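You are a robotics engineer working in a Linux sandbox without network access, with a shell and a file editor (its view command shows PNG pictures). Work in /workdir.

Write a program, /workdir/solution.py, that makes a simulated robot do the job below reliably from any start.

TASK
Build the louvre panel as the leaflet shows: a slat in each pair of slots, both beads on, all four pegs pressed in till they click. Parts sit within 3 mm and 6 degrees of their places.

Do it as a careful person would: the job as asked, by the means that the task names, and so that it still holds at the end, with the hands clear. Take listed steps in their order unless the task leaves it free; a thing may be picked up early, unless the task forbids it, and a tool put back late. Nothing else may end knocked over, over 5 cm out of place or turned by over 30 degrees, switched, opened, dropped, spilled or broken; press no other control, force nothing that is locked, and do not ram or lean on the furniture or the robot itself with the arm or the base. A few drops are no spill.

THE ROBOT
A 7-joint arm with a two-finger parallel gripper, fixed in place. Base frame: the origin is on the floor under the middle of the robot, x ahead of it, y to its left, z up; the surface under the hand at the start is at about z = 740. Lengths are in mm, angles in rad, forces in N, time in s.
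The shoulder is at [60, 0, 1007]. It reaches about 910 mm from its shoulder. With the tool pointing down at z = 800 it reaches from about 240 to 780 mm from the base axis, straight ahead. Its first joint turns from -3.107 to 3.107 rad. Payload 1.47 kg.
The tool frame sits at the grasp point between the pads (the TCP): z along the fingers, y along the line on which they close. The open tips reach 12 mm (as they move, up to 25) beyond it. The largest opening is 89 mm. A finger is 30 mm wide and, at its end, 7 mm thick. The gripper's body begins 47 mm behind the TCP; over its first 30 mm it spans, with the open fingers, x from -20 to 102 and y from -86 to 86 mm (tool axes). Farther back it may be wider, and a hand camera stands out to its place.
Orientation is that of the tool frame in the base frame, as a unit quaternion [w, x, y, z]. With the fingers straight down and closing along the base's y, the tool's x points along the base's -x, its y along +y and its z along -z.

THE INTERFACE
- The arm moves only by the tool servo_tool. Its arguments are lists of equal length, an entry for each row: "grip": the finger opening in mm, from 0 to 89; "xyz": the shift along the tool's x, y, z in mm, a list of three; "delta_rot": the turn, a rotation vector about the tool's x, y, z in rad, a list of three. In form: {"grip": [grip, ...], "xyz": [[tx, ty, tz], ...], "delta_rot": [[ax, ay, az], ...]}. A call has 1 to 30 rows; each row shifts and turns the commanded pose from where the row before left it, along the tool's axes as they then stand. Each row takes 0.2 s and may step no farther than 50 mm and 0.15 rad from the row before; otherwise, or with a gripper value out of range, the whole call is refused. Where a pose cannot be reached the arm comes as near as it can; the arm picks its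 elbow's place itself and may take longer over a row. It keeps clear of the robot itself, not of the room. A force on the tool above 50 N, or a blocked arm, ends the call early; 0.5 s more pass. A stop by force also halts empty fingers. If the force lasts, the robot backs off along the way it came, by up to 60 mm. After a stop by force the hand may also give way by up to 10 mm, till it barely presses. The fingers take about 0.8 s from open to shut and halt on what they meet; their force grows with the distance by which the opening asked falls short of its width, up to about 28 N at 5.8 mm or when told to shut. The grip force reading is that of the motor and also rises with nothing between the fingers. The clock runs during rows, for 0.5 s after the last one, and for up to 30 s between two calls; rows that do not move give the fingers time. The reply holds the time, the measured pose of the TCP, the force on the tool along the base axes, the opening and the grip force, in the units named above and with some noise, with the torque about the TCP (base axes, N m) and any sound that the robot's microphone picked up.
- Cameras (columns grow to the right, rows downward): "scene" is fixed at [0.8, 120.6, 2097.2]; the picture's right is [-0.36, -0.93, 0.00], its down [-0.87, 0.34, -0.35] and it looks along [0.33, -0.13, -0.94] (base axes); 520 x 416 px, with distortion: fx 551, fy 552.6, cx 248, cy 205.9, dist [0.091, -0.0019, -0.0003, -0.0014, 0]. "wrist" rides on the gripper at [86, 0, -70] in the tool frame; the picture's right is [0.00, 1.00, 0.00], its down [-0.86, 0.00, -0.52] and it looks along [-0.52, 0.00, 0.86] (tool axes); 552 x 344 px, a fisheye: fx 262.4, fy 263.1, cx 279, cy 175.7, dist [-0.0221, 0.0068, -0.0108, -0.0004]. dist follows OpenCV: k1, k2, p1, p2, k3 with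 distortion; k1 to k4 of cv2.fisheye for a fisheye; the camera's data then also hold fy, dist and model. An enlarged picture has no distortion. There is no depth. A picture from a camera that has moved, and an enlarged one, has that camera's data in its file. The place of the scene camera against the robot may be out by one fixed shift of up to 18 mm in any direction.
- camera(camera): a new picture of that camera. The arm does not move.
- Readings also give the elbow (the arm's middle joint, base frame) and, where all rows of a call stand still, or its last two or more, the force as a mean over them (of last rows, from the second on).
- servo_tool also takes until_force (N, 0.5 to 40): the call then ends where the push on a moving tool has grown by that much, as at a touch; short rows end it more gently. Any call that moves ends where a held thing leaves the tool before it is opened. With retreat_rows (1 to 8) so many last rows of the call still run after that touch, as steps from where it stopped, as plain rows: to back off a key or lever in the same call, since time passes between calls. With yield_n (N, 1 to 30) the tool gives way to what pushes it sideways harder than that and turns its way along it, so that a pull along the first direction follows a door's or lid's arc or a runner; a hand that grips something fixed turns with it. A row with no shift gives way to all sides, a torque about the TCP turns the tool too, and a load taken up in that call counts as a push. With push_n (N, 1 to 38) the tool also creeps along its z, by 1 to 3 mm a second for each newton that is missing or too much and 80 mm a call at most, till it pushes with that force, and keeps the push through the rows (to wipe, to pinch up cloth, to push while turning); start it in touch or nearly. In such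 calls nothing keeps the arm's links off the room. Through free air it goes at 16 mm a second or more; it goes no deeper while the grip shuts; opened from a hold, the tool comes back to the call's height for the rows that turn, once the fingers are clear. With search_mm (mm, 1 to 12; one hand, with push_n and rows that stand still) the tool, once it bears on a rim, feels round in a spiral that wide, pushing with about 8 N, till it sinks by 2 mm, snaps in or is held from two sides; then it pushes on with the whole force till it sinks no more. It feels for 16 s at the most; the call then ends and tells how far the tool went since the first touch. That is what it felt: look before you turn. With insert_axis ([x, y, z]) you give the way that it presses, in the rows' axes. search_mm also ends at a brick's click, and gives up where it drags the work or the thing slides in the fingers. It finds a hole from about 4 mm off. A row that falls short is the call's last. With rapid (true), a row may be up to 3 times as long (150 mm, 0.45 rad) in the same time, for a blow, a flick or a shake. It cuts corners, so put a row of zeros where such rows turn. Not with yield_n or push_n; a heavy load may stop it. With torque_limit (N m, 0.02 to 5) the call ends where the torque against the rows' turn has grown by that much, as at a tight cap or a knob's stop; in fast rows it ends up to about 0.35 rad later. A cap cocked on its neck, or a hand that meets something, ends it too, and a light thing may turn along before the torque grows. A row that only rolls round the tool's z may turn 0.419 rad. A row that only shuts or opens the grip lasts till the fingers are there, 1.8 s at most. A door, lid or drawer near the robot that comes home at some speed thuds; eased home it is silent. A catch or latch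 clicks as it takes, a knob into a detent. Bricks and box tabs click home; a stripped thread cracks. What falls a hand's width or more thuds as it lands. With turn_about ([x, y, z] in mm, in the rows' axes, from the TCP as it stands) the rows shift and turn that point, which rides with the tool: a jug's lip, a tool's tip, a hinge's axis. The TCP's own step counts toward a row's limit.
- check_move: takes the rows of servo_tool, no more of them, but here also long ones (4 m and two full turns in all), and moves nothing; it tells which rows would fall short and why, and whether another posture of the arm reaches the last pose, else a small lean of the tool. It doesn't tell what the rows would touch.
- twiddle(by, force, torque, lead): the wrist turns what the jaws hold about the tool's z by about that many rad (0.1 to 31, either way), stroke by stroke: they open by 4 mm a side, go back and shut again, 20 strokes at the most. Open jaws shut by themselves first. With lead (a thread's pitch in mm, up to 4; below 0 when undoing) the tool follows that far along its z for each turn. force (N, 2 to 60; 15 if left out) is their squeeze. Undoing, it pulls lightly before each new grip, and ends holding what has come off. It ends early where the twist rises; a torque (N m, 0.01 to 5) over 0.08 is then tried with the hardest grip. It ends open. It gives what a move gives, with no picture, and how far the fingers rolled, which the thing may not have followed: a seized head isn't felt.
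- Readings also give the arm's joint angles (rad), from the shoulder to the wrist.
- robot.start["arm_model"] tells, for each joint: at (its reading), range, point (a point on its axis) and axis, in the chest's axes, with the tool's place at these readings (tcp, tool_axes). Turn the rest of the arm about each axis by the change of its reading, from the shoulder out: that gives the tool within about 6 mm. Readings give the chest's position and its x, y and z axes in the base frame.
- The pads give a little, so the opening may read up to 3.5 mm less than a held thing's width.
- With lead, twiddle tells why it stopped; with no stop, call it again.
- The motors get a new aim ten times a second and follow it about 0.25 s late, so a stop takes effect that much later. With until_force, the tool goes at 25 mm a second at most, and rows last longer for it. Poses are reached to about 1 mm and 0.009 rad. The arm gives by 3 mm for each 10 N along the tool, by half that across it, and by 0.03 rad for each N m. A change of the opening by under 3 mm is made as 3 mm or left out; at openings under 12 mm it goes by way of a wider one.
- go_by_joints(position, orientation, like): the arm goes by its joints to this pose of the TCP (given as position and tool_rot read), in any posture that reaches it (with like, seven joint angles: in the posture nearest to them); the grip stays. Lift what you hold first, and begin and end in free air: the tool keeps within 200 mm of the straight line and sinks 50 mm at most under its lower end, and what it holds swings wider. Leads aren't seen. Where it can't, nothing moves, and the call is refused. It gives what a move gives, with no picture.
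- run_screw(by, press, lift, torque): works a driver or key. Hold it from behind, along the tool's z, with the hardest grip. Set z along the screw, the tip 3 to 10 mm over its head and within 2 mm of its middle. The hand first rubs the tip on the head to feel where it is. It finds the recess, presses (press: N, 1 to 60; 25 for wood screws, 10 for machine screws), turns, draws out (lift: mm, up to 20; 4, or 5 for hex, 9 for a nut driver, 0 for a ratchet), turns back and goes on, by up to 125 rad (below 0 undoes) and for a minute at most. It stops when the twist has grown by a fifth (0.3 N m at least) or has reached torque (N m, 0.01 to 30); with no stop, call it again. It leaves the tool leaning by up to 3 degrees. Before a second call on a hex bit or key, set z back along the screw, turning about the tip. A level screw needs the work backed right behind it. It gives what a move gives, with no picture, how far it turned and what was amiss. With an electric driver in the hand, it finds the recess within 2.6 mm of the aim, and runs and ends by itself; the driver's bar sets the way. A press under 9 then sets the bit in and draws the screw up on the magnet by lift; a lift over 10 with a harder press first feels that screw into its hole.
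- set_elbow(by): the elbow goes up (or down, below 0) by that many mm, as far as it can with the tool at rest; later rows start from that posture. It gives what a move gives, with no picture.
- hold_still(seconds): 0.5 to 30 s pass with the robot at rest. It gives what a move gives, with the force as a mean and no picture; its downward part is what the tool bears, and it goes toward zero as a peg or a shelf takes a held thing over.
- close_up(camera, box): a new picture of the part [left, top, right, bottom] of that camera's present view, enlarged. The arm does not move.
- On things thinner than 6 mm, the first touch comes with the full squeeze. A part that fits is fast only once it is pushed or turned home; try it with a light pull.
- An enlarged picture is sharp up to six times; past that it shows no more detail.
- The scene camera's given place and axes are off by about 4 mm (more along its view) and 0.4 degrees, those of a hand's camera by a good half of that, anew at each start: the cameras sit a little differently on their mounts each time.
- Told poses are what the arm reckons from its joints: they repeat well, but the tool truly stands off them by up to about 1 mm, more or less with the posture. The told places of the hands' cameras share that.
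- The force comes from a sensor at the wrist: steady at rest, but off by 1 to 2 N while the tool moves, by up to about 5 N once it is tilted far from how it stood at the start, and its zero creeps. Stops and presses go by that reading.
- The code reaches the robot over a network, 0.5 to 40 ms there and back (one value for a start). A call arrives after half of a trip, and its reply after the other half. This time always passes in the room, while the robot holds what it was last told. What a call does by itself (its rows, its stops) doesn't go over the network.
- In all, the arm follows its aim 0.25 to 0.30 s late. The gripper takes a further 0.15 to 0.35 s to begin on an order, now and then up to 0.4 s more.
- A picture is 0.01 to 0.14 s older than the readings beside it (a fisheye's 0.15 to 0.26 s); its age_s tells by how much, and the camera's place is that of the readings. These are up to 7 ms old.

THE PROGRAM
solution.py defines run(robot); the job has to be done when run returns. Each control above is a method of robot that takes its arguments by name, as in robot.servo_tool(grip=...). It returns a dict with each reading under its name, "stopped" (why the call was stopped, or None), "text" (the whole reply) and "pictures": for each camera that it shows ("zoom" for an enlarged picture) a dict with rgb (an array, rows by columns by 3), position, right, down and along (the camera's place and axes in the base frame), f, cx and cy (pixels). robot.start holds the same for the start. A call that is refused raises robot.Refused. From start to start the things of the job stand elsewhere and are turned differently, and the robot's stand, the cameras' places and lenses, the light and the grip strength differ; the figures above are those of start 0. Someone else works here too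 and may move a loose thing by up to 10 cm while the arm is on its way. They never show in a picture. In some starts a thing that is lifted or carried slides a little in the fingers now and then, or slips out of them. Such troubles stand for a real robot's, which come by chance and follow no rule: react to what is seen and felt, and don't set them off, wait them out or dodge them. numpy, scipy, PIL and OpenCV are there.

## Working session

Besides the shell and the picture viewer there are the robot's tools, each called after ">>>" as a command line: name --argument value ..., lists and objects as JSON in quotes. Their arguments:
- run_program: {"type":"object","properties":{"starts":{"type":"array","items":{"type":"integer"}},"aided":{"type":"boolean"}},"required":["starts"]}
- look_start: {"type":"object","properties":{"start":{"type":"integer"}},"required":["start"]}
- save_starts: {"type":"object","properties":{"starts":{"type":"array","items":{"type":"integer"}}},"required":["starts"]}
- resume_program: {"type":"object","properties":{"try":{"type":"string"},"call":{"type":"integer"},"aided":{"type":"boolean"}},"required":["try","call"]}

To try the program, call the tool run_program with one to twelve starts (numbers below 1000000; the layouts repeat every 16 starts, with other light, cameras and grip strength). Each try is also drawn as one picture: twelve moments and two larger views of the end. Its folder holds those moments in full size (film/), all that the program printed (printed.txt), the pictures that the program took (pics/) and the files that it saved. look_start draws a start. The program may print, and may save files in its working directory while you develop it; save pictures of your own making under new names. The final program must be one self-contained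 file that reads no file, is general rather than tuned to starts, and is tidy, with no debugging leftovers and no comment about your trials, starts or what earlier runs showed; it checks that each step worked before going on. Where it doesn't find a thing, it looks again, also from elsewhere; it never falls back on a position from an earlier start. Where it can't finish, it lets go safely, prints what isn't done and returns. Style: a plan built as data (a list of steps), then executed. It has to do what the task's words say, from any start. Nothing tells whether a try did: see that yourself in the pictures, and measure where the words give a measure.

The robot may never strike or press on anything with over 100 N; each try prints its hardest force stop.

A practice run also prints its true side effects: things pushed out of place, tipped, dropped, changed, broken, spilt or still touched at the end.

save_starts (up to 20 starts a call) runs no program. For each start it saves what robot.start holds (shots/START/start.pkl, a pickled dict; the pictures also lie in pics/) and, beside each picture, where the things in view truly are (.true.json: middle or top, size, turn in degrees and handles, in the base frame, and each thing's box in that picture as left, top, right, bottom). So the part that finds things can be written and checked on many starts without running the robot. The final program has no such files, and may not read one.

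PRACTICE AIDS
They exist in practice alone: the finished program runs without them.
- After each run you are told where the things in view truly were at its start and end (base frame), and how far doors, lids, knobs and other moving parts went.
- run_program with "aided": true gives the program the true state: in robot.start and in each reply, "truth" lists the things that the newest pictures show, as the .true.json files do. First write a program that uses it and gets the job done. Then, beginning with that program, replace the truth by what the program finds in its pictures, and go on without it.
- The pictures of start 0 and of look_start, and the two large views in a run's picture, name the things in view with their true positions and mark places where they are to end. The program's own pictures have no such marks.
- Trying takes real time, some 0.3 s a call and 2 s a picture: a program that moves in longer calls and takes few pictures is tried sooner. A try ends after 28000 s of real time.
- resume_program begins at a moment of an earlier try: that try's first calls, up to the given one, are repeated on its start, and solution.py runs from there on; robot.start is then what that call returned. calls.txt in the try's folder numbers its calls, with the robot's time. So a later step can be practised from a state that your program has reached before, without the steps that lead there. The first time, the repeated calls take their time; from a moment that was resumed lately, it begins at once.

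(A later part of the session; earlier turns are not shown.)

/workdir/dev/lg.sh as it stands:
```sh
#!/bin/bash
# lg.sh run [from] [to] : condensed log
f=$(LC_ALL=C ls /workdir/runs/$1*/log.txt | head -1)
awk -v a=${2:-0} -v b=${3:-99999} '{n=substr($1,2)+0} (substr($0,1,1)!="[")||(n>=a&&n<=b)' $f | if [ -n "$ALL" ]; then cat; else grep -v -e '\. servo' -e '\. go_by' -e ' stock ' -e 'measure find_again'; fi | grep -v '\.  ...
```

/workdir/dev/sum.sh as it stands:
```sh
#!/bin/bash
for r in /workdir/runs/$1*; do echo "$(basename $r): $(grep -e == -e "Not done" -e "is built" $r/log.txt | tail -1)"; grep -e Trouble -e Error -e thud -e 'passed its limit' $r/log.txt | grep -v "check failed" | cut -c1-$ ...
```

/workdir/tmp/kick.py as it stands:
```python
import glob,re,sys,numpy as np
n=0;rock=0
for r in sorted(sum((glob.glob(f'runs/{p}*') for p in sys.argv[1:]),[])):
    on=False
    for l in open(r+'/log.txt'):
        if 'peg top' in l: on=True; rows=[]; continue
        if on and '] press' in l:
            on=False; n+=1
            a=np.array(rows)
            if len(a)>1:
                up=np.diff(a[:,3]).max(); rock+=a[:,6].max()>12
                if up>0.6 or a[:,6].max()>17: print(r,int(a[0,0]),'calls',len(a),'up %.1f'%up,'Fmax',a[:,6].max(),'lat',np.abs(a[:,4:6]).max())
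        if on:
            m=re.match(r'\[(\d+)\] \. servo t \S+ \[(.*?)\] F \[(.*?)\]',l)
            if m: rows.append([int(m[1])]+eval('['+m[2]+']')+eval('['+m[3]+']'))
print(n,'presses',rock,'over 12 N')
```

>>> run_program --starts '[3024,3025,3026,3027,3028,3029,3030,3031,3032,3033,3034,3035]' --aided true

```text
start 3024: the program ran to its end; ended at 807 s after 572 calls; force stops 0; side effects: none; picture: runs/050_start3024/film.png
truly, at the start (base frame, mm): louvre slat middle [516.0, 378.0, 763.0], turned -95.0 degrees; louvre slat middle [513.0, 346.0, 763.0], turned -95.0 degrees; louvre slat middle [510.0, 314.0, 763.0], turned -95.0 degrees; louvre slat middle [508.0, 282.0, 763.0], turned -95.0 degrees; louvre slat middle [505.0, 251.0, 763.0], turned -95.0 degrees; louvre slat middle [503.0, 219.0, 763.0], turned -95.0 degrees; louvre slat middle [500.0, 187.0, 763.0], turned -95.0 degrees; louvre bead middle [451.0, -290.0, 747.0], turned 175.0 degrees; louvre bead middle [530.0, -359.0, 747.0], turned 169.0 degrees; bead peg middle [347.0, -382.0, 746.0], turned -169.0 degrees; bead peg middle [324.0, -448.0, 746.0], turned 101.0 degrees; bead peg middle [332.0, -172.0, 746.0], turned 150.0 degrees; bead peg middle [633.0, -222.0, 746.0], turned 92.0 degrees; louvre frame middle [480.0, -51.0, 759.0], turned -95.0 degrees
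truly, at the end (base frame, mm): louvre slat middle [470.0, -159.0, 759.0], turned -95.0 degrees; louvre slat middle [474.0, -123.0, 759.0], turned -95.0 degrees; louvre slat middle [477.0, -88.0, 759.0], turned -95.0 degrees; louvre slat middle [481.0, -52.0, 759.0], turned -95.0 degrees; louvre slat middle [484.0, -16.0, 759.0], turned -95.0 degrees; louvre slat middle [487.0, 20.0, 759.0], turned -95.0 degrees; louvre slat middle [490.0, 56.0, 759.0], turned -95.0 degrees; louvre bead middle [554.0, -59.0, 782.0], turned -95.0 degrees; louvre bead middle [407.0, -46.0, 782.0], turned 85.0 degrees; bead peg middle [393.0, -144.0, 782.0], turned 45.0 degrees; bead peg middle [548.0, -159.0, 782.0], turned 89.0 degrees; bead peg middle [411.0, 55.0, 782.0], turned 30.0 degrees; bead peg middle [567.0, 40.0, 782.0], turned -1.0 degrees; louvre frame middle [480.0, -52.0, 759.0], turned -95.0 degrees; leaflet middle [811.0, 56.0, 873.0], turned -91.0 degrees

start 3025: the program ran to its end; ended at 841 s after 567 calls; force stops 0; side effects: none; picture: runs/050_start3025/film.png
truly, at the start (base frame, mm): louvre slat middle [429.0, 523.0, 763.0], turned -84.0 degrees; louvre slat middle [432.0, 491.0, 763.0], turned -84.0 degrees; louvre slat middle [436.0, 459.0, 763.0], turned -84.0 degrees; louvre slat middle [439.0, 427.0, 763.0], turned -84.0 degrees; louvre slat middle [443.0, 395.0, 763.0], turned -84.0 degrees; louvre slat middle [447.0, 364.0, 763.0], turned -84.0 degrees; louvre slat middle [450.0, 332.0, 763.0], turned -84.0 degrees; louvre bead middle [536.0, -147.0, 747.0], turned -178.0 degrees; louvre bead middle [461.0, -222.0, 747.0], turned 4.0 degrees; bead peg middle [594.0, -353.0, 746.0], turned -76.0 degrees; bead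 peg middle [365.0, -18.0, 746.0], turned 146.0 degrees; bead peg middle [704.0, -219.0, 746.0], turned 64.0 degrees; bead peg middle [438.0, -373.0, 746.0], turned 163.0 degrees; louvre frame middle [477.0, 94.0, 759.0], turned -84.0 degrees; leaflet middle [800.0, 98.0, 873.0], turned -79.0 degrees
truly, at the end (base frame, mm): louvre slat middle [488.0, -12.0, 759.0], turned -84.0 degrees; louvre slat middle [480.0, 60.0, 759.0], turned -84.0 degrees; louvre slat middle [484.0, 24.0, 759.0], turned -84.0 degrees; louvre slat middle [476.0, 95.0, 759.0], turned -84.0 degrees; louvre slat middle [467.0, 167.0, 759.0], turned -84.0 degrees; louvre slat middle [472.0, 131.0, 759.0], turned -84.0 degrees; louvre slat middle [464.0, 203.0, 759.0], turned -84.0 degrees; louvre bead middle [550.0, 104.0, 782.0], turned -84.0 degrees; louvre bead middle [403.0, 87.0, 782.0], turned 97.0 degrees; bead peg middle [410.0, -13.0, 783.0], turned -135.0 degrees; bead peg middle [387.0, 186.0, 782.0], turned -165.0 degrees; bead peg middle [542.0, 203.0, 782.0], turned -30.0 degrees; bead peg middle [565.0, 5.0, 782.0], turned 15.0 degrees; louvre frame middle [476.0, 95.0, 759.0], turned -84.0 degrees; leaflet middle [800.0, 98.0, 873.0], turned -79.0 degrees

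start 3026: the program ran to its end; ended at 880 s after 605 calls; force stops 0; side effects: none; picture: runs/050_start3026/film.png
truly, at the start (base frame, mm): louvre slat middle [528.0, 486.0, 763.0], turned -96.0 degrees; louvre slat middle [524.0, 454.0, 763.0], turned -96.0 degrees; louvre slat middle [521.0, 423.0, 763.0], turned -96.0 degrees; louvre slat middle [517.0, 391.0, 763.0], turned -96.0 degrees; louvre slat middle [514.0, 359.0, 763.0], turned -96.0 degrees; louvre slat middle [510.0, 327.0, 763.0], turned -96.0 degrees; louvre slat middle [507.0, 295.0, 763.0], turned -96.0 degrees; louvre bead middle [448.0, -184.0, 747.0], turned 173.0 degrees; louvre bead middle [456.0, -237.0, 747.0], turned -7.0 degrees; bead peg middle [677.0, -324.0, 746.0], turned -40.0 degrees; bead peg middle [593.0, -127.0, 746.0], turned 63.0 degrees; bead peg middle [414.0, -279.0, 746.0], turned 118.0 degrees; louvre frame middle [480.0, 58.0, 759.0], turned -96.0 degrees
truly, at the end (base frame, mm): louvre slat middle [469.0, -50.0, 759.0], turned -96.0 degrees; louvre slat middle [472.0, -14.0, 759.0], turned -96.0 degrees; louvre slat middle [477.0, 22.0, 759.0], turned -96.0 degrees; louvre slat middle [481.0, 58.0, 759.0], turned -96.0 degrees; louvre slat middle [484.0, 94.0, 759.0], turned -96.0 degrees; louvre slat middle [489.0, 129.0, 759.0], turned -96.0 degrees; louvre slat middle [493.0, 165.0, 759.0], turned -96.0 degrees; louvre bead middle [554.0, 49.0, 782.0], turned -96.0 degrees; louvre bead middle [407.0, 66.0, 782.0], turned 84.0 degrees; bead peg middle [392.0, -33.0, 782.0], turned -16.0 degrees; bead peg middle [414.0, 166.0, 782.0], turned 44.0 degrees; bead peg middle [546.0, -51.0, 782.0], turned -104.0 degrees; bead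 peg middle [569.0, 148.0, 782.0], turned 137.0 degrees; louvre frame middle [480.0, 58.0, 759.0], turned -96.0 degrees; leaflet middle [792.0, 122.0, 873.0], turned -113.0 degrees

start 3027: the program ran to its end; ended at 927 s after 656 calls; force stops 0; side effects: none; picture: runs/050_start3027/film.png
truly, at the start (base frame, mm): louvre slat middle [512.0, 406.0, 763.0], turned -95.0 degrees; louvre slat middle [510.0, 374.0, 763.0], turned -95.0 degrees; louvre slat middle [507.0, 342.0, 763.0], turned -95.0 degrees; louvre slat middle [504.0, 310.0, 763.0], turned -95.0 degrees; louvre slat middle [501.0, 278.0, 763.0], turned -95.0 degrees; louvre slat middle [499.0, 246.0, 763.0], turned -95.0 degrees; louvre slat middle [496.0, 214.0, 763.0], turned -95.0 degrees; louvre bead middle [557.0, -532.0, 747.0], turned 8.0 degrees; louvre bead middle [403.0, -340.0, 747.0], turned -4.0 degrees; bead peg middle [271.0, -276.0, 746.0], turned -179.0 degrees; bead peg middle [334.0, -221.0, 746.0], turned -93.0 degrees; bead peg middle [404.0, -285.0, 746.0], turned -59.0 degrees; bead peg middle [296.0, -456.0, 746.0], turned -158.0 degrees; louvre frame middle [476.0, -24.0, 759.0], turned -95.0 degrees
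truly, at the end (base frame, mm): louvre slat middle [469.0, -96.0, 759.0], turned -95.0 degrees; louvre slat middle [466.0, -132.0, 759.0], turned -95.0 degrees; louvre slat middle [473.0, -60.0, 759.0], turned -95.0 degrees; louvre slat middle [475.0, -24.0, 759.0], turned -95.0 degrees; louvre slat middle [479.0, 12.0, 759.0], turned -95.0 degrees; louvre slat middle [482.0, 48.0, 759.0], turned -95.0 degrees; louvre slat middle [485.0, 83.0, 759.0], turned -95.0 degrees; louvre bead middle [402.0, -18.0, 782.0], turned 85.0 degrees; louvre bead middle [549.0, -31.0, 782.0], turned -95.0 degrees; bead peg middle [389.0, -117.0, 782.0], turned -31.0 degrees; bead peg middle [406.0, 82.0, 782.0], turned 135.0 degrees; bead peg middle [562.0, 68.0, 782.0], turned -15.0 degrees; bead peg middle [544.0, -131.0, 782.0], turned -120.0 degrees; louvre frame middle [475.0, -24.0, 759.0], turned -95.0 degrees; leaflet middle [828.0, 54.0, 873.0], turned -76.0 degrees

start 3028: the program ran to its end; ended at 917 s after 646 calls; force stops 0; side effects: none; picture: runs/050_start3028/film.png
truly, at the start (base frame, mm): louvre slat middle [631.0, 464.0, 763.0], turned -91.0 degrees; louvre slat middle [630.0, 432.0, 763.0], turned -91.0 degrees; louvre slat middle [630.0, 400.0, 763.0], turned -91.0 degrees; louvre slat middle [629.0, 368.0, 763.0], turned -91.0 degrees; louvre slat middle [628.0, 336.0, 763.0], turned -91.0 degrees; louvre slat middle [627.0, 304.0, 763.0], turned -91.0 degrees; louvre slat middle [627.0, 272.0, 763.0], turned -91.0 degrees; louvre bead middle [560.0, -199.0, 747.0], turned -12.0 degrees; louvre bead middle [455.0, -421.0, 747.0], turned 88.0 degrees; bead peg middle [721.0, -434.0, 746.0], turned -27.0 degrees; bead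 peg middle [736.0, -173.0, 746.0], turned -135.0 degrees; bead peg middle [701.0, -291.0, 746.0], turned -110.0 degrees; bead peg middle [451.0, -54.0, 746.0], turned -145.0 degrees; louvre frame middle [621.0, 33.0, 759.0], turned -91.0 degrees
truly, at the end (base frame, mm): louvre slat middle [619.0, -74.0, 759.0], turned -91.0 degrees; louvre slat middle [619.0, -38.0, 759.0], turned -91.0 degrees; louvre slat middle [620.0, -2.0, 759.0], turned -91.0 degrees; louvre slat middle [621.0, 34.0, 759.0], turned -91.0 degrees; louvre slat middle [622.0, 69.0, 759.0], turned -91.0 degrees; louvre slat middle [623.0, 105.0, 759.0], turned -91.0 degrees; louvre slat middle [624.0, 141.0, 759.0], turned -91.0 degrees; louvre bead middle [695.0, 32.0, 782.0], turned -91.0 degrees; louvre bead middle [547.0, 35.0, 782.0], turned 89.0 degrees; bead peg middle [697.0, -69.0, 782.0], turned -135.0 degrees; bead peg middle [701.0, 131.0, 783.0], turned -165.0 degrees; bead peg middle [541.0, -65.0, 782.0], turned 60.0 degrees; bead peg middle [545.0, 135.0, 782.0], turned -179.0 degrees; louvre frame middle [621.0, 33.0, 759.0], turned -91.0 degrees; leaflet middle [955.0, -84.0, 873.0], turned -90.0 degrees

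start 3029: the program ran to its end; ended at 881 s after 603 calls; force stops 0; side effects: none; picture: runs/050_start3029/film.png
truly, at the start (base frame, mm): louvre slat middle [472.0, 324.0, 763.0], turned -91.0 degrees; louvre slat middle [471.0, 292.0, 763.0], turned -91.0 degrees; louvre slat middle [470.0, 260.0, 763.0], turned -91.0 degrees; louvre slat middle [469.0, 228.0, 763.0], turned -91.0 degrees; louvre slat middle [469.0, 196.0, 763.0], turned -91.0 degrees; louvre slat middle [468.0, 164.0, 763.0], turned -91.0 degrees; louvre slat middle [467.0, 132.0, 763.0], turned -91.0 degrees; louvre bead middle [395.0, -341.0, 747.0], turned -17.0 degrees; louvre bead middle [439.0, -577.0, 747.0], turned -170.0 degrees; bead peg middle [628.0, -434.0, 746.0], turned -154.0 degrees; bead peg middle [291.0, -95.0, 746.0], turned -180.0 degrees; bead peg middle [666.0, -358.0, 746.0], turned -52.0 degrees; bead peg middle [629.0, -166.0, 746.0], turned 87.0 degrees; louvre frame middle [461.0, -107.0, 759.0], turned -91.0 degrees; leaflet middle [807.0, -54.0, 873.0], turned -89.0 degrees
truly, at the end (base frame, mm): louvre slat middle [458.0, -214.0, 759.0], turned -92.0 degrees; louvre slat middle [459.0, -142.0, 759.0], turned -92.0 degrees; louvre slat middle [459.0, -178.0, 759.0], turned -92.0 degrees; louvre slat middle [461.0, -106.0, 759.0], turned -92.0 degrees; louvre slat middle [462.0, -70.0, 759.0], turned -92.0 degrees; louvre slat middle [464.0, -34.0, 759.0], turned -92.0 degrees; louvre slat middle [464.0, 2.0, 759.0], turned -92.0 degrees; louvre bead middle [535.0, -108.0, 782.0], turned -92.0 degrees; louvre bead middle [387.0, -103.0, 782.0], turned 88.0 degrees; bead peg middle [536.0, -208.0, 782.0], turned 30.0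 degrees; bead peg middle [386.0, -4.0, 782.0], turned 14.0 degrees; bead peg middle [380.0, -203.0, 782.0], turned -45.0 degrees; bead peg middle [542.0, -8.0, 782.0], turned 89.0 degrees; louvre frame middle [461.0, -106.0, 759.0], turned -92.0 degrees; leaflet middle [807.0, -54.0, 873.0], turned -89.0 degrees

start 3030: the program ran to its end; ended at 781 s after 541 calls; force stops 0; side effects: none; picture: runs/050_start3030/film.png
truly, at the start (base frame, mm): louvre slat middle [460.0, 403.0, 763.0], turned -90.0 degrees; louvre slat middle [460.0, 371.0, 763.0], turned -90.0 degrees; louvre slat middle [459.0, 339.0, 763.0], turned -90.0 degrees; louvre slat middle [459.0, 307.0, 763.0], turned -90.0 degrees; louvre slat middle [459.0, 275.0, 763.0], turned -90.0 degrees; louvre slat middle [459.0, 243.0, 763.0], turned -90.0 degrees; louvre slat middle [459.0, 211.0, 763.0], turned -90.0 degrees; louvre bead middle [491.0, -261.0, 747.0], turned -177.0 degrees; louvre bead middle [594.0, -448.0, 747.0], turned 69.0 degrees; bead peg middle [320.0, -423.0, 746.0], turned -18.0 degrees; bead peg middle [630.0, -192.0, 746.0], turned 116.0 degrees; bead peg middle [319.0, -492.0, 746.0], turned -169.0 degrees; bead peg middle [475.0, -506.0, 746.0], turned 108.0 degrees; louvre frame middle [459.0, -28.0, 759.0], turned -90.0 degrees
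truly, at the end (base frame, mm): louvre slat middle [457.0, -135.0, 759.0], turned -91.0 degrees; louvre slat middle [457.0, -99.0, 759.0], turned -91.0 degrees; louvre slat middle [458.0, -63.0, 759.0], turned -91.0 degrees; louvre slat middle [458.0, -27.0, 759.0], turned -91.0 degrees; louvre slat middle [459.0, 9.0, 759.0], turned -91.0 degrees; louvre slat middle [459.0, 45.0, 759.0], turned -91.0 degrees; louvre slat middle [460.0, 81.0, 759.0], turned -91.0 degrees; louvre bead middle [532.0, -28.0, 782.0], turned -91.0 degrees; louvre bead middle [385.0, -26.0, 782.0], turned 89.0 degrees; bead peg middle [537.0, 72.0, 782.0], turned -90.0 degrees; bead peg middle [381.0, 73.0, 782.0], turned 30.0 degrees; bead peg middle [379.0, -126.0, 783.0], turned -30.0 degrees; bead peg middle [535.0, -128.0, 782.0], turned 0.0 degrees; louvre frame middle [458.0, -27.0, 759.0], turned -91.0 degrees; leaflet middle [799.0, -1.0, 873.0], turned -84.0 degrees

start 3031: the program ran to its end; ended at 850 s after 603 calls; force stops 0; side effects: none; picture: runs/050_start3031/film.png
truly, at the start (base frame, mm): louvre slat middle [510.0, 305.0, 763.0], turned -95.0 degrees; louvre slat middle [508.0, 273.0, 763.0], turned -95.0 degrees; louvre slat middle [505.0, 241.0, 763.0], turned -95.0 degrees; louvre slat middle [502.0, 209.0, 763.0], turned -95.0 degrees; louvre slat middle [499.0, 177.0, 763.0], turned -95.0 degrees; louvre slat middle [496.0, 145.0, 763.0], turned -95.0 degrees; louvre slat middle [493.0, 113.0, 763.0], turned -95.0 degrees; louvre bead middle [301.0, -351.0, 747.0], turned 90.0 degrees; louvre bead middle [566.0, -457.0, 747.0], turned 175.0 degrees; bead peg middle [399.0, -400.0, 746.0], turned 41.0 degrees; bead peg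 middle [546.0, -533.0, 746.0], turned 142.0 degrees; bead peg middle [630.0, -341.0, 746.0], turned -40.0 degrees; bead peg middle [594.0, -554.0, 746.0], turned 102.0 degrees; louvre frame middle [472.0, -125.0, 759.0], turned -95.0 degrees; leaflet middle [834.0, -160.0, 873.0], turned -81.0 degrees
truly, at the end (base frame, mm): louvre slat middle [462.0, -232.0, 759.0], turned -95.0 degrees; louvre slat middle [465.0, -196.0, 759.0], turned -95.0 degrees; louvre slat middle [469.0, -160.0, 759.0], turned -95.0 degrees; louvre slat middle [471.0, -124.0, 759.0], turned -95.0 degrees; louvre slat middle [475.0, -88.0, 759.0], turned -95.0 degrees; louvre slat middle [478.0, -52.0, 759.0], turned -95.0 degrees; louvre slat middle [482.0, -17.0, 759.0], turned -95.0 degrees; louvre bead middle [398.0, -118.0, 782.0], turned 85.0 degrees; louvre bead middle [545.0, -131.0, 782.0], turned -95.0 degrees; bead peg middle [558.0, -32.0, 782.0], turned -75.0 degrees; bead peg middle [385.0, -217.0, 782.0], turned -149.0 degrees; bead peg middle [403.0, -18.0, 782.0], turned 16.0 degrees; bead peg middle [540.0, -231.0, 782.0], turned 116.0 degrees; louvre frame middle [472.0, -124.0, 759.0], turned -95.0 degrees; leaflet middle [834.0, -160.0, 873.0], turned -81.0 degrees

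start 3032: the program ran to its end; ended at 839 s after 590 calls; force stops 0; side effects: none; picture: runs/050_start3032/film.png
truly, at the start (base frame, mm): louvre slat middle [505.0, 408.0, 763.0], turned -91.0 degrees; louvre slat middle [504.0, 376.0, 763.0], turned -91.0 degrees; louvre slat middle [503.0, 344.0, 763.0], turned -91.0 degrees; louvre slat middle [502.0, 312.0, 763.0], turned -91.0 degrees; louvre slat middle [502.0, 280.0, 763.0], turned -91.0 degrees; louvre slat middle [501.0, 248.0, 763.0], turned -91.0 degrees; louvre slat middle [500.0, 216.0, 763.0], turned -91.0 degrees; louvre bead middle [503.0, -248.0, 747.0], turned -178.0 degrees; louvre bead middle [663.0, -332.0, 747.0], turned 176.0 degrees; bead peg middle [326.0, -308.0, 746.0], turned -167.0 degrees; bead peg middle [379.0, -308.0, 746.0], turned 67.0 degrees; bead peg middle [478.0, -321.0, 746.0], turned -133.0 degrees; bead peg middle [617.0, -145.0, 746.0], turned -29.0 degrees; louvre frame middle [495.0, -23.0, 759.0], turned -91.0 degrees; leaflet middle [820.0, -35.0, 873.0], turned -107.0 degrees
truly, at the end (base frame, mm): louvre slat middle [491.0, -131.0, 759.0], turned -91.0 degrees; louvre slat middle [492.0, -95.0, 759.0], turned -91.0 degrees; louvre slat middle [493.0, -59.0, 759.0], turned -91.0 degrees; louvre slat middle [493.0, -23.0, 759.0], turned -91.0 degrees; louvre slat middle [495.0, 13.0, 759.0], turned -91.0 degrees; louvre slat middle [495.0, 49.0, 759.0], turned -91.0 degrees; louvre slat middle [497.0, 85.0, 759.0], turned -91.0 degrees; louvre bead middle [420.0, -22.0, 782.0], turned 89.0 degrees; louvre bead middle [568.0, -26.0, 782.0], turned -91.0 degrees; bead peg middle [569.0, -125.0, 783.0], turned -122.0 degrees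; bead peg middle [413.0, -122.0, 782.0], turned 0.0 degrees; bead peg middle [574.0, 75.0, 781.0], turned -10.0 degrees; bead peg middle [418.0, 78.0, 783.0], turned 60.0 degrees; louvre frame middle [494.0, -24.0, 759.0], turned -91.0 degrees; leaflet middle [820.0, -35.0, 873.0], turned -107.0 degrees

start 3033: the program ran to its end; ended at 925 s after 627 calls; force stops 0; side effects: none; picture: runs/050_start3033/film.png
truly, at the start (base frame, mm): louvre slat middle [495.0, 399.0, 763.0], turned -92.0 degrees; louvre slat middle [494.0, 367.0, 763.0], turned -92.0 degrees; louvre slat middle [493.0, 335.0, 763.0], turned -92.0 degrees; louvre slat middle [492.0, 303.0, 763.0], turned -92.0 degrees; louvre slat middle [491.0, 271.0, 763.0], turned -92.0 degrees; louvre slat middle [490.0, 239.0, 763.0], turned -92.0 degrees; louvre slat middle [489.0, 207.0, 763.0], turned -92.0 degrees; louvre bead middle [413.0, -282.0, 747.0], turned 175.0 degrees; louvre bead middle [614.0, -126.0, 747.0], turned -94.0 degrees; bead peg middle [337.0, -360.0, 746.0], turned -127.0 degrees; bead peg middle [521.0, -391.0, 746.0], turned -167.0 degrees; bead peg middle [623.0, -453.0, 746.0], turned -129.0 degrees; bead peg middle [305.0, -219.0, 746.0], turned 171.0 degrees; louvre frame middle [482.0, -32.0, 759.0], turned -92.0 degrees
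truly, at the end (base frame, mm): louvre slat middle [478.0, -139.0, 759.0], turned -92.0 degrees; louvre slat middle [479.0, -103.0, 759.0], turned -92.0 degrees; louvre slat middle [480.0, -67.0, 759.0], turned -92.0 degrees; louvre slat middle [482.0, -31.0, 759.0], turned -92.0 degrees; louvre slat middle [482.0, 5.0, 759.0], turned -92.0 degrees; louvre slat middle [483.0, 41.0, 759.0], turned -92.0 degrees; louvre slat middle [485.0, 77.0, 759.0], turned -92.0 degrees; louvre bead middle [408.0, -28.0, 782.0], turned 88.0 degrees; louvre bead middle [555.0, -33.0, 782.0], turned -92.0 degrees; bead peg middle [562.0, 66.0, 782.0], turned -91.0 degrees; bead peg middle [400.0, -129.0, 783.0], turned -120.0 degrees; bead peg middle [556.0, -133.0, 782.0], turned -94.0 degrees; bead peg middle [407.0, 71.0, 782.0], turned 147.0 degrees; louvre frame middle [481.0, -31.0, 759.0], turned -92.0 degrees; leaflet middle [804.0, -31.0, 873.0], turned -81.0 degrees

start 3034: the program ran to its end; ended at 1050 s after 716 calls; force stops 0; side effects: none; picture: runs/050_start3034/film.png
truly, at the start (base frame, mm): louvre slat middle [533.0, 530.0, 763.0], turned -88.0 degrees; louvre slat middle [534.0, 498.0, 763.0], turned -88.0 degrees; louvre slat middle [535.0, 466.0, 763.0], turned -88.0 degrees; louvre slat middle [537.0, 434.0, 763.0], turned -88.0 degrees; louvre slat middle [538.0, 402.0, 763.0], turned -88.0 degrees; louvre slat middle [539.0, 370.0, 763.0], turned -88.0 degrees; louvre slat middle [541.0, 338.0, 763.0], turned -88.0 degrees; louvre bead middle [400.0, 28.0, 747.0], turned -99.0 degrees; louvre bead middle [489.0, -194.0, 747.0], turned 161.0 degrees; bead peg middle [645.0, -340.0, 746.0], turned -103.0 degrees;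 bead peg middle [661.0, -267.0, 746.0], turned -175.0 degrees; bead peg middle [512.0, -393.0, 746.0], turned -102.0 degrees; bead peg middle [708.0, -19.0, 746.0], turned -21.0 degrees
truly, at the end (base frame, mm): louvre slat middle [553.0, -8.0, 759.0], turned -88.0 degrees; louvre slat middle [551.0, 28.0, 759.0], turned -88.0 degrees; louvre slat middle [550.0, 64.0, 759.0], turned -88.0 degrees; louvre slat middle [549.0, 100.0, 759.0], turned -88.0 degrees; louvre slat middle [548.0, 136.0, 759.0], turned -88.0 degrees; louvre slat middle [546.0, 172.0, 759.0], turned -88.0 degrees; louvre slat middle [545.0, 208.0, 759.0], turned -88.0 degrees; louvre bead middle [476.0, 97.0, 782.0], turned 92.0 degrees; louvre bead middle [623.0, 104.0, 782.0], turned -88.0 degrees; bead peg middle [475.0, -3.0, 781.0], turned -135.0 degrees; bead peg middle [623.0, 203.0, 783.0], turned 134.0 degrees; bead peg middle [631.0, 3.0, 782.0], turned 135.0 degrees; bead peg middle [467.0, 197.0, 782.0], turned -59.0 degrees; louvre frame middle [549.0, 100.0, 759.0], turned -88.0 degrees; leaflet middle [850.0, 128.0, 873.0], turned -87.0 degrees

start 3035: the program ran to its end; ended at 1009 s after 684 calls; force stops 0; side effects: none; picture: runs/050_start3035/film.png
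truly, at the start (base frame, mm): louvre slat middle [162.0, 656.0, 763.0], turned -46.0 degrees; louvre slat middle [184.0, 633.0, 763.0], turned -46.0 degrees; louvre slat middle [206.0, 610.0, 763.0], turned -46.0 degrees; louvre slat middle [228.0, 586.0, 763.0], turned -46.0 degrees; louvre slat middle [250.0, 563.0, 763.0], turned -46.0 degrees; louvre slat middle [272.0, 540.0, 763.0], turned -46.0 degrees; louvre slat middle [295.0, 517.0, 763.0], turned -46.0 degrees; louvre bead middle [618.0, 166.0, 747.0], turned -139.0 degrees; louvre bead middle [647.0, 95.0, 747.0], turned 46.0 degrees; bead peg middle [868.0, 99.0, 746.0], turned 118.0 degrees; bead peg middle [780.0, 252.0, 746.0], turned -17.0 degrees; bead peg middle [795.0, 144.0, 746.0], turned 15.0 degrees; bead peg middle [611.0, -73.0, 746.0], turned 169.0 degrees; louvre frame middle [459.0, 344.0, 759.0], turned -46.0 degrees
truly, at the end (base frame, mm): louvre slat middle [534.0, 265.0, 759.0], turned -47.0 degrees; louvre slat middle [510.0, 292.0, 759.0], turned -47.0 degrees; louvre slat middle [485.0, 318.0, 759.0], turned -47.0 degrees; louvre slat middle [460.0, 344.0, 759.0], turned -47.0 degrees; louvre slat middle [436.0, 370.0, 759.0], turned -47.0 degrees; louvre slat middle [411.0, 397.0, 759.0], turned -47.0 degrees; louvre slat middle [386.0, 423.0, 759.0], turned -47.0 degrees; louvre bead middle [514.0, 394.0, 782.0], turned -47.0 degrees; louvre bead middle [407.0, 293.0, 782.0], turned 133.0 degrees; bead peg middle [448.0, 470.0, 781.0], turned 165.0 degrees; bead peg middle [335.0, 363.0, 783.0], turned -135.0 degrees; bead peg middle [472.0, 217.0, 782.0], turned -2.0 degrees; bead peg middle [585.0, 324.0, 782.0], turned -90.0 degrees; louvre frame middle [460.0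, 344.0, 759.0], turned -47.0 degrees; leaflet middle [747.0, 546.0, 873.0], turned -57.0 degrees
```

```bash
cd /workdir && dev/sum.sh 050; grep -h "slat pushed" runs/050*/log.txt | awk '{printf "%s %.1f; ", substr($4,1,1), $5}'; echo; python3 tmp/kick.py 050
```

```text
050_start3024: [572] The panel is built.
050_start3025: [567] The panel is built.
050_start3026: [605] The panel is built.
    [283] Trouble: the bead is no longer where it was
050_start3027: [653] The panel is built.
    [540] Trouble: the peg left the fingers
050_start3028: [646] The panel is built.
    [191] Trouble: the slat left the fingers
050_start3029: [603] The panel is built.
050_start3030: [541] The panel is built.
050_start3031: [602] The panel is built.
050_start3032: [589] The panel is built.
    [326] Trouble: the peg left the fingers
050_start3033: [627] The panel is built.
050_start3034: [716] The panel is built.
    [36] Trouble: the slat left the fingers
    [59] Trouble: the slat is no longer where it was
    [347] Trouble: the bead left the fingers
050_start3035: [684] The panel is built.
T -0.5; T -0.5; T -0.1; T -0.1; T -0.2; T 0.4; T -0.3; T -0.5; T -0.1; T -0.2; T -0.2; T -0.2; T 0.3; T 0.2; T 0.2; T -0.4; T -0.3; T 0.2; T 0.1; T 0.2; T 0.3; T 0.3; T -0.4; T -0.1; T -0.5; T 0.3; T -0.1; T 0.1; T -0.4; T 0.2; 
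runs/050_start3024 355 calls 21 up 0.2 Fmax 17.1 lat 3.2
runs/050_start3024 420 calls 21 up 0.1 Fmax 18.1 lat 3.8
runs/050_start3026 457 calls 20 up 0.2 Fmax 18.7 lat 4.0
runs/050_start3031 363 calls 21 up 0.1 Fmax 19.1 lat 3.1
runs/050_start3034 458 calls 21 up 0.1 Fmax 17.3 lat 3.1
runs/050_start3034 613 calls 17 up 0.0 Fmax 17.6 lat 3.5
48 presses 31 over 12 N
```

```bash
cd /workdir && grep -H -e "\] drag " -e "\] dragged" runs/03[5-9]*/log.txt runs/04*/log.txt runs/05*/log.txt | cut -c1-140; ls runs | grep -c -e '^03[5-9]' -e '^04' -e '^05'; W=170 N=14 ALL=1 dev/lg.sh 029_start40 485 494;  W=170 N=14 ALL=1 dev/lg.sh 029_start39 426 433
```

```text
runs/035_start40/log.txt:[368] drag [-59.94 2.76 0. ] [91.13 0.81 22.6 ]
runs/035_start40/log.txt:[372] dragged [2.9 0.2 0.8]
runs/044_start1021/log.txt:[283] drag [39.96 -1.81 0. ] [-162.83 7.38 21.6 ]
runs/044_start1021/log.txt:[287] dragged [ 0.1 -0.5 0.6]
runs/044_start1067/log.txt:[388] drag [20. 0. 0.] [ 0.03 -8.07 30.55]
runs/044_start1067/log.txt:[393] dragged [0.1 0.2 0. ]
runs/044_start1067/log.txt:[403] drag [20. 0. 0.] [ 1.74 -13.08 30.55]
runs/044_start1067/log.txt:[408] dragged [-0.2 0.3 -0.3]
runs/047_start3003/log.txt:[392] drag [20. 0. 0.] [-0.03 -8.06 30.55]
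runs/047_start3003/log.txt:[397] dragged [-0.2 -0.5 0.2]
runs/047_start3003/log.txt:[407] drag [20. 0. 0.] [ 1.58 -13.06 30.55]
runs/047_start3003/log.txt:[412] dragged [-0.4 -0.5 0. ]
runs/047_start3005/log.txt:[256] drag [39.94 -2.14 0. ] [-162.77 8.7 21.6 ]
runs/047_start3005/log.txt:[260] dragged [-0.2 0.2 -0.5]
runs/048_start3019/log.txt:[496] drag [20. 0. 0.] [ 0.03 -8.07 30.55]
runs/048_start3019/log.txt:[501] dragged [ 0.3 -0.5 -1.1]
runs/048_start3019/log.txt:[511] drag [20. 0. 0.] [ 1.67 -11.24 30.55]
runs/048_start3019/log.txt:[516] dragged [ 0.3 -0.4 -0.8]
runs/048_start3019/log.txt:[526] drag [20. 0. 0.] [ 0.84 -12.95 30.55]
runs/048_start3019/log.txt:[531] dragged [ 0.2 -0.9 -0.9]
runs/048_start3021/log.txt:[288] drag [39.95 -1.92 0. ] [-162.81 7.84 21.6 ]
runs/048_start3021/log.txt:[292] dragged [0.8 0.4 0.8]
runs/050_start3035/log.txt:[420] drag [20. 0. 0.] [ 0.01 -8.07 30.55]
runs/050_start3035/log.txt:[425] dragged [-0.5 -0.2 -0.2]
runs/050_start3035/log.txt:[435] drag [20. 0. 0.] [ 1.62 -11.23 30.55]
runs/050_start3035/log.txt:[440] dragged [ 0.2 -0.4 -1.2]
runs/050_start3035/log.txt:[450] drag [20. 0. 0.] [ 1.5 -13.05 30.55]
runs/050_start3035/log.txt:[455] dragged [ 0.6 -0.4 -0.4]
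69
[485] . go_by t 828.4 [509.0, 155.5, 946.0] F [0.8, 0.8, -0.4] w 88.5   
[487] stock 481 0.5s ['slat [503 181 744] 0.77', 'slat? [448 289 764] 0.43', 'slat? [504 179 764] 0.43', 'slat? [490 196 764] 0.27']
[487] stock 484 0.7s ['slat [502 182 744] 0.84', 'slat? [521 195 764] 0.43', 'slat? [503 175 764] 0.41', 'slat? [554 289 764] 0.38']
[487] stock 487 0.4s ['slat? [503 182 744] 0.49', 'slat? [502 173 764] 0.35', 'slat? [513 182 764] 0.34']
[487] stray found 0.9242957746478874 [[ -1. 0.01 0.02 502.55] [ 0.02 0.44 0.9 183.33] [ -0. 0.9 -0.44 750.23] [ 0. 0. 0. 1. ]]
[487] drag [50. 0. 0.]
[488] . servo t 843.2 [509.0, 155.5, 946.0] F [0.7, 1.0, -0.5] w 0.0   
[489] . go_by t 849.1 [502.2, 183.1, 829.8] F [0.6, 0.5, -0.4] w 0.0   
[490] . servo t 855.2 [502.8, 183.3, 777.8] F [0.4, 0.9, 0.4] w 0.0 touch stopped in row 28: TOUCHED 
[491] . servo t 856.0 [502.9, 183.4, 777.8] F [0.3, 0.6, 2.0] w 0.0   
[492] . servo t 859.3 [540.7, 183.9, 777.6] F [1.7, 1.6, 0.8] w 0.0 touch stopped in row 14: the force on the tool passed its limit at 50 N (the readings are from after t
[492] dragged [1.7 1.6 0.8]
[493] . servo t 860.6 [540.6, 184.3, 784.8] F [0.6, 0.5, -0.5] w 0.0   
[494] . servo t 862.4 [540.6, 184.0, 828.3] F [0.7, 0.4, -0.6] w 0.0   
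[427] measure find_again peg grade 0.85 [ 0.22 -0.85 0. ] [ 0. -0. 0.] true-fit [ 0.3 0.5 -0.9] tilt 81
[428] . servo t 625.8 [525.2, -554.7, 813.3] F [0.3, -0.2, 0.3] w 23.5   
[429] . servo t 628.7 [536.5, -556.0, 770.9] F [-0.1, -0.2, 0.7] w 23.5 touch  
[431] measure find_again peg grade 0.81 [0.23 0.09 0. ] [ 0. -0. -0.03] true-fit [ 0. 0.4 -0.9] tilt 81
[432] . servo t 631.3 [537.3, -558.0, 777.0] F [-0.1, -0.6, 0.8] w 0.0  stopped in row 1: the force on the tool passed its limit at 50 N (the readings are from after the 
[433] . servo t 632.6 [537.4, -558.0, 776.8] F [-0.1, -0.3, 0.3] w 24.0   
[433] Trouble: the fingers missed the peg
```

```bash
cd /workdir && ls tmp/*.png pics | head -40; grep -l -i leaflet runs/00*/printed.txt runs/00*/solution.py 2>/dev/null | head; ls runs/001*/pics runs/002*/pics | head -40
```

```text
tmp/a.png
tmp/b.png
tmp/m_scene0.png
tmp/m_scene1.png
tmp/m_wrist0.png
tmp/m_wrist1.png

pics:
runs/008_start8/solution.py
runs/009_start8/solution.py
runs/002_start1/pics:
000_scene.pngls: cannot access 'runs/001*/pics': No such file or directory
```

View /workdir/runs/050_start3032/film.png

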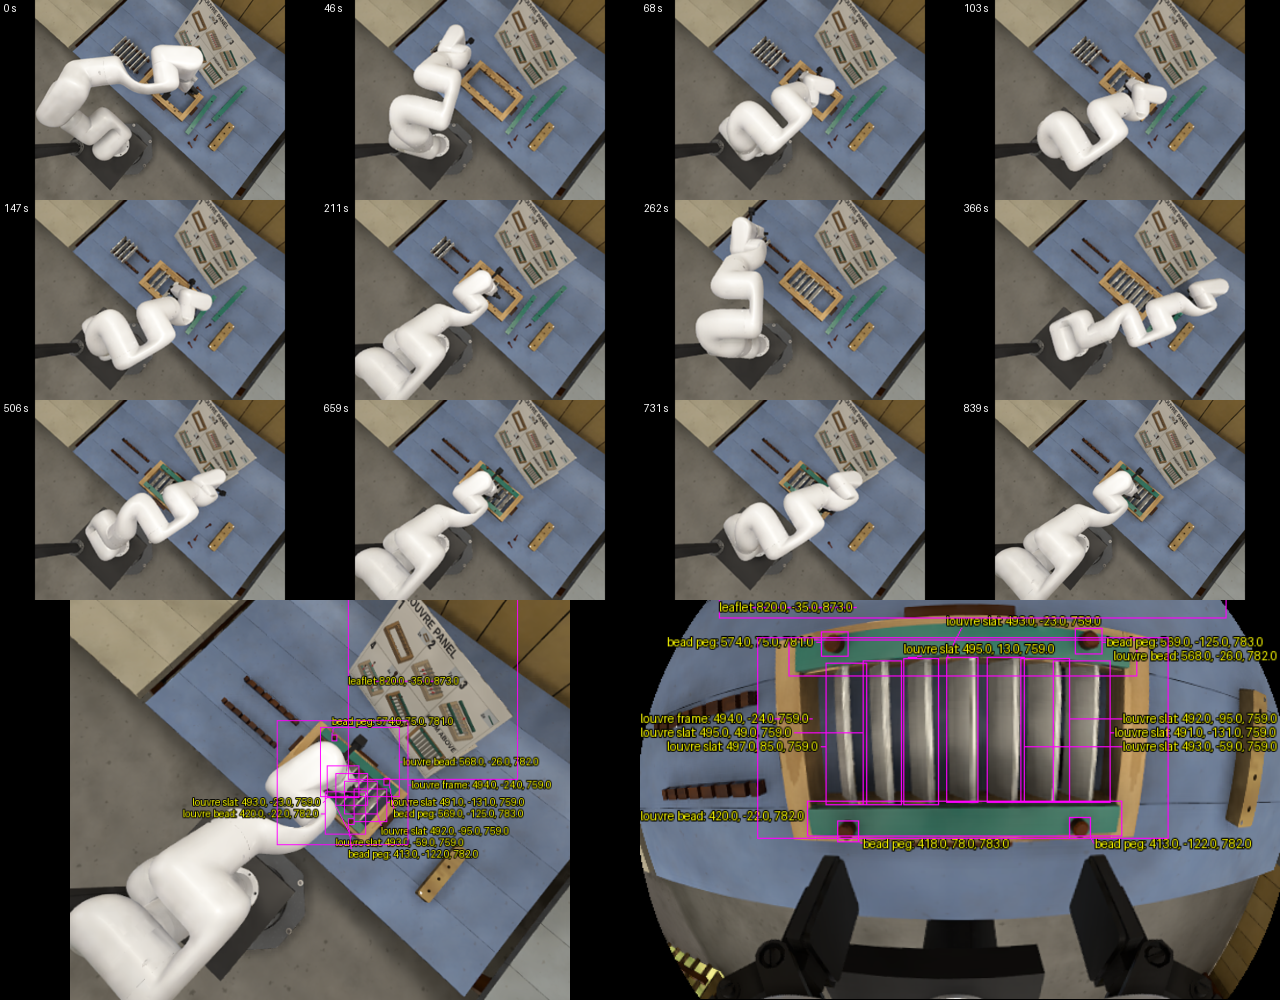

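```bash
cd /workdir && for r in runs/047* runs/048* runs/050*; do echo -n "$(grep '\] press' $r/log.txt | awk '{printf "%s", $NF}') "; done; echo; grep -ho "'heard': '[^']*'" runs/047*/log.txt runs/048*/log.txt runs/050*/log.txt | sort | uniq -c
```

```text
1234 1234 1234 1234 1234 1234 1234 1234 1234 1234 1234 1234 1234 1234 1234 1234  1234 1234 1234 1234 1234 1234 1234 1234 1234 1234 1234 1234 1234 1234 1234 1234 1234 1234 1234 
    140 'heard': 'snap'
```

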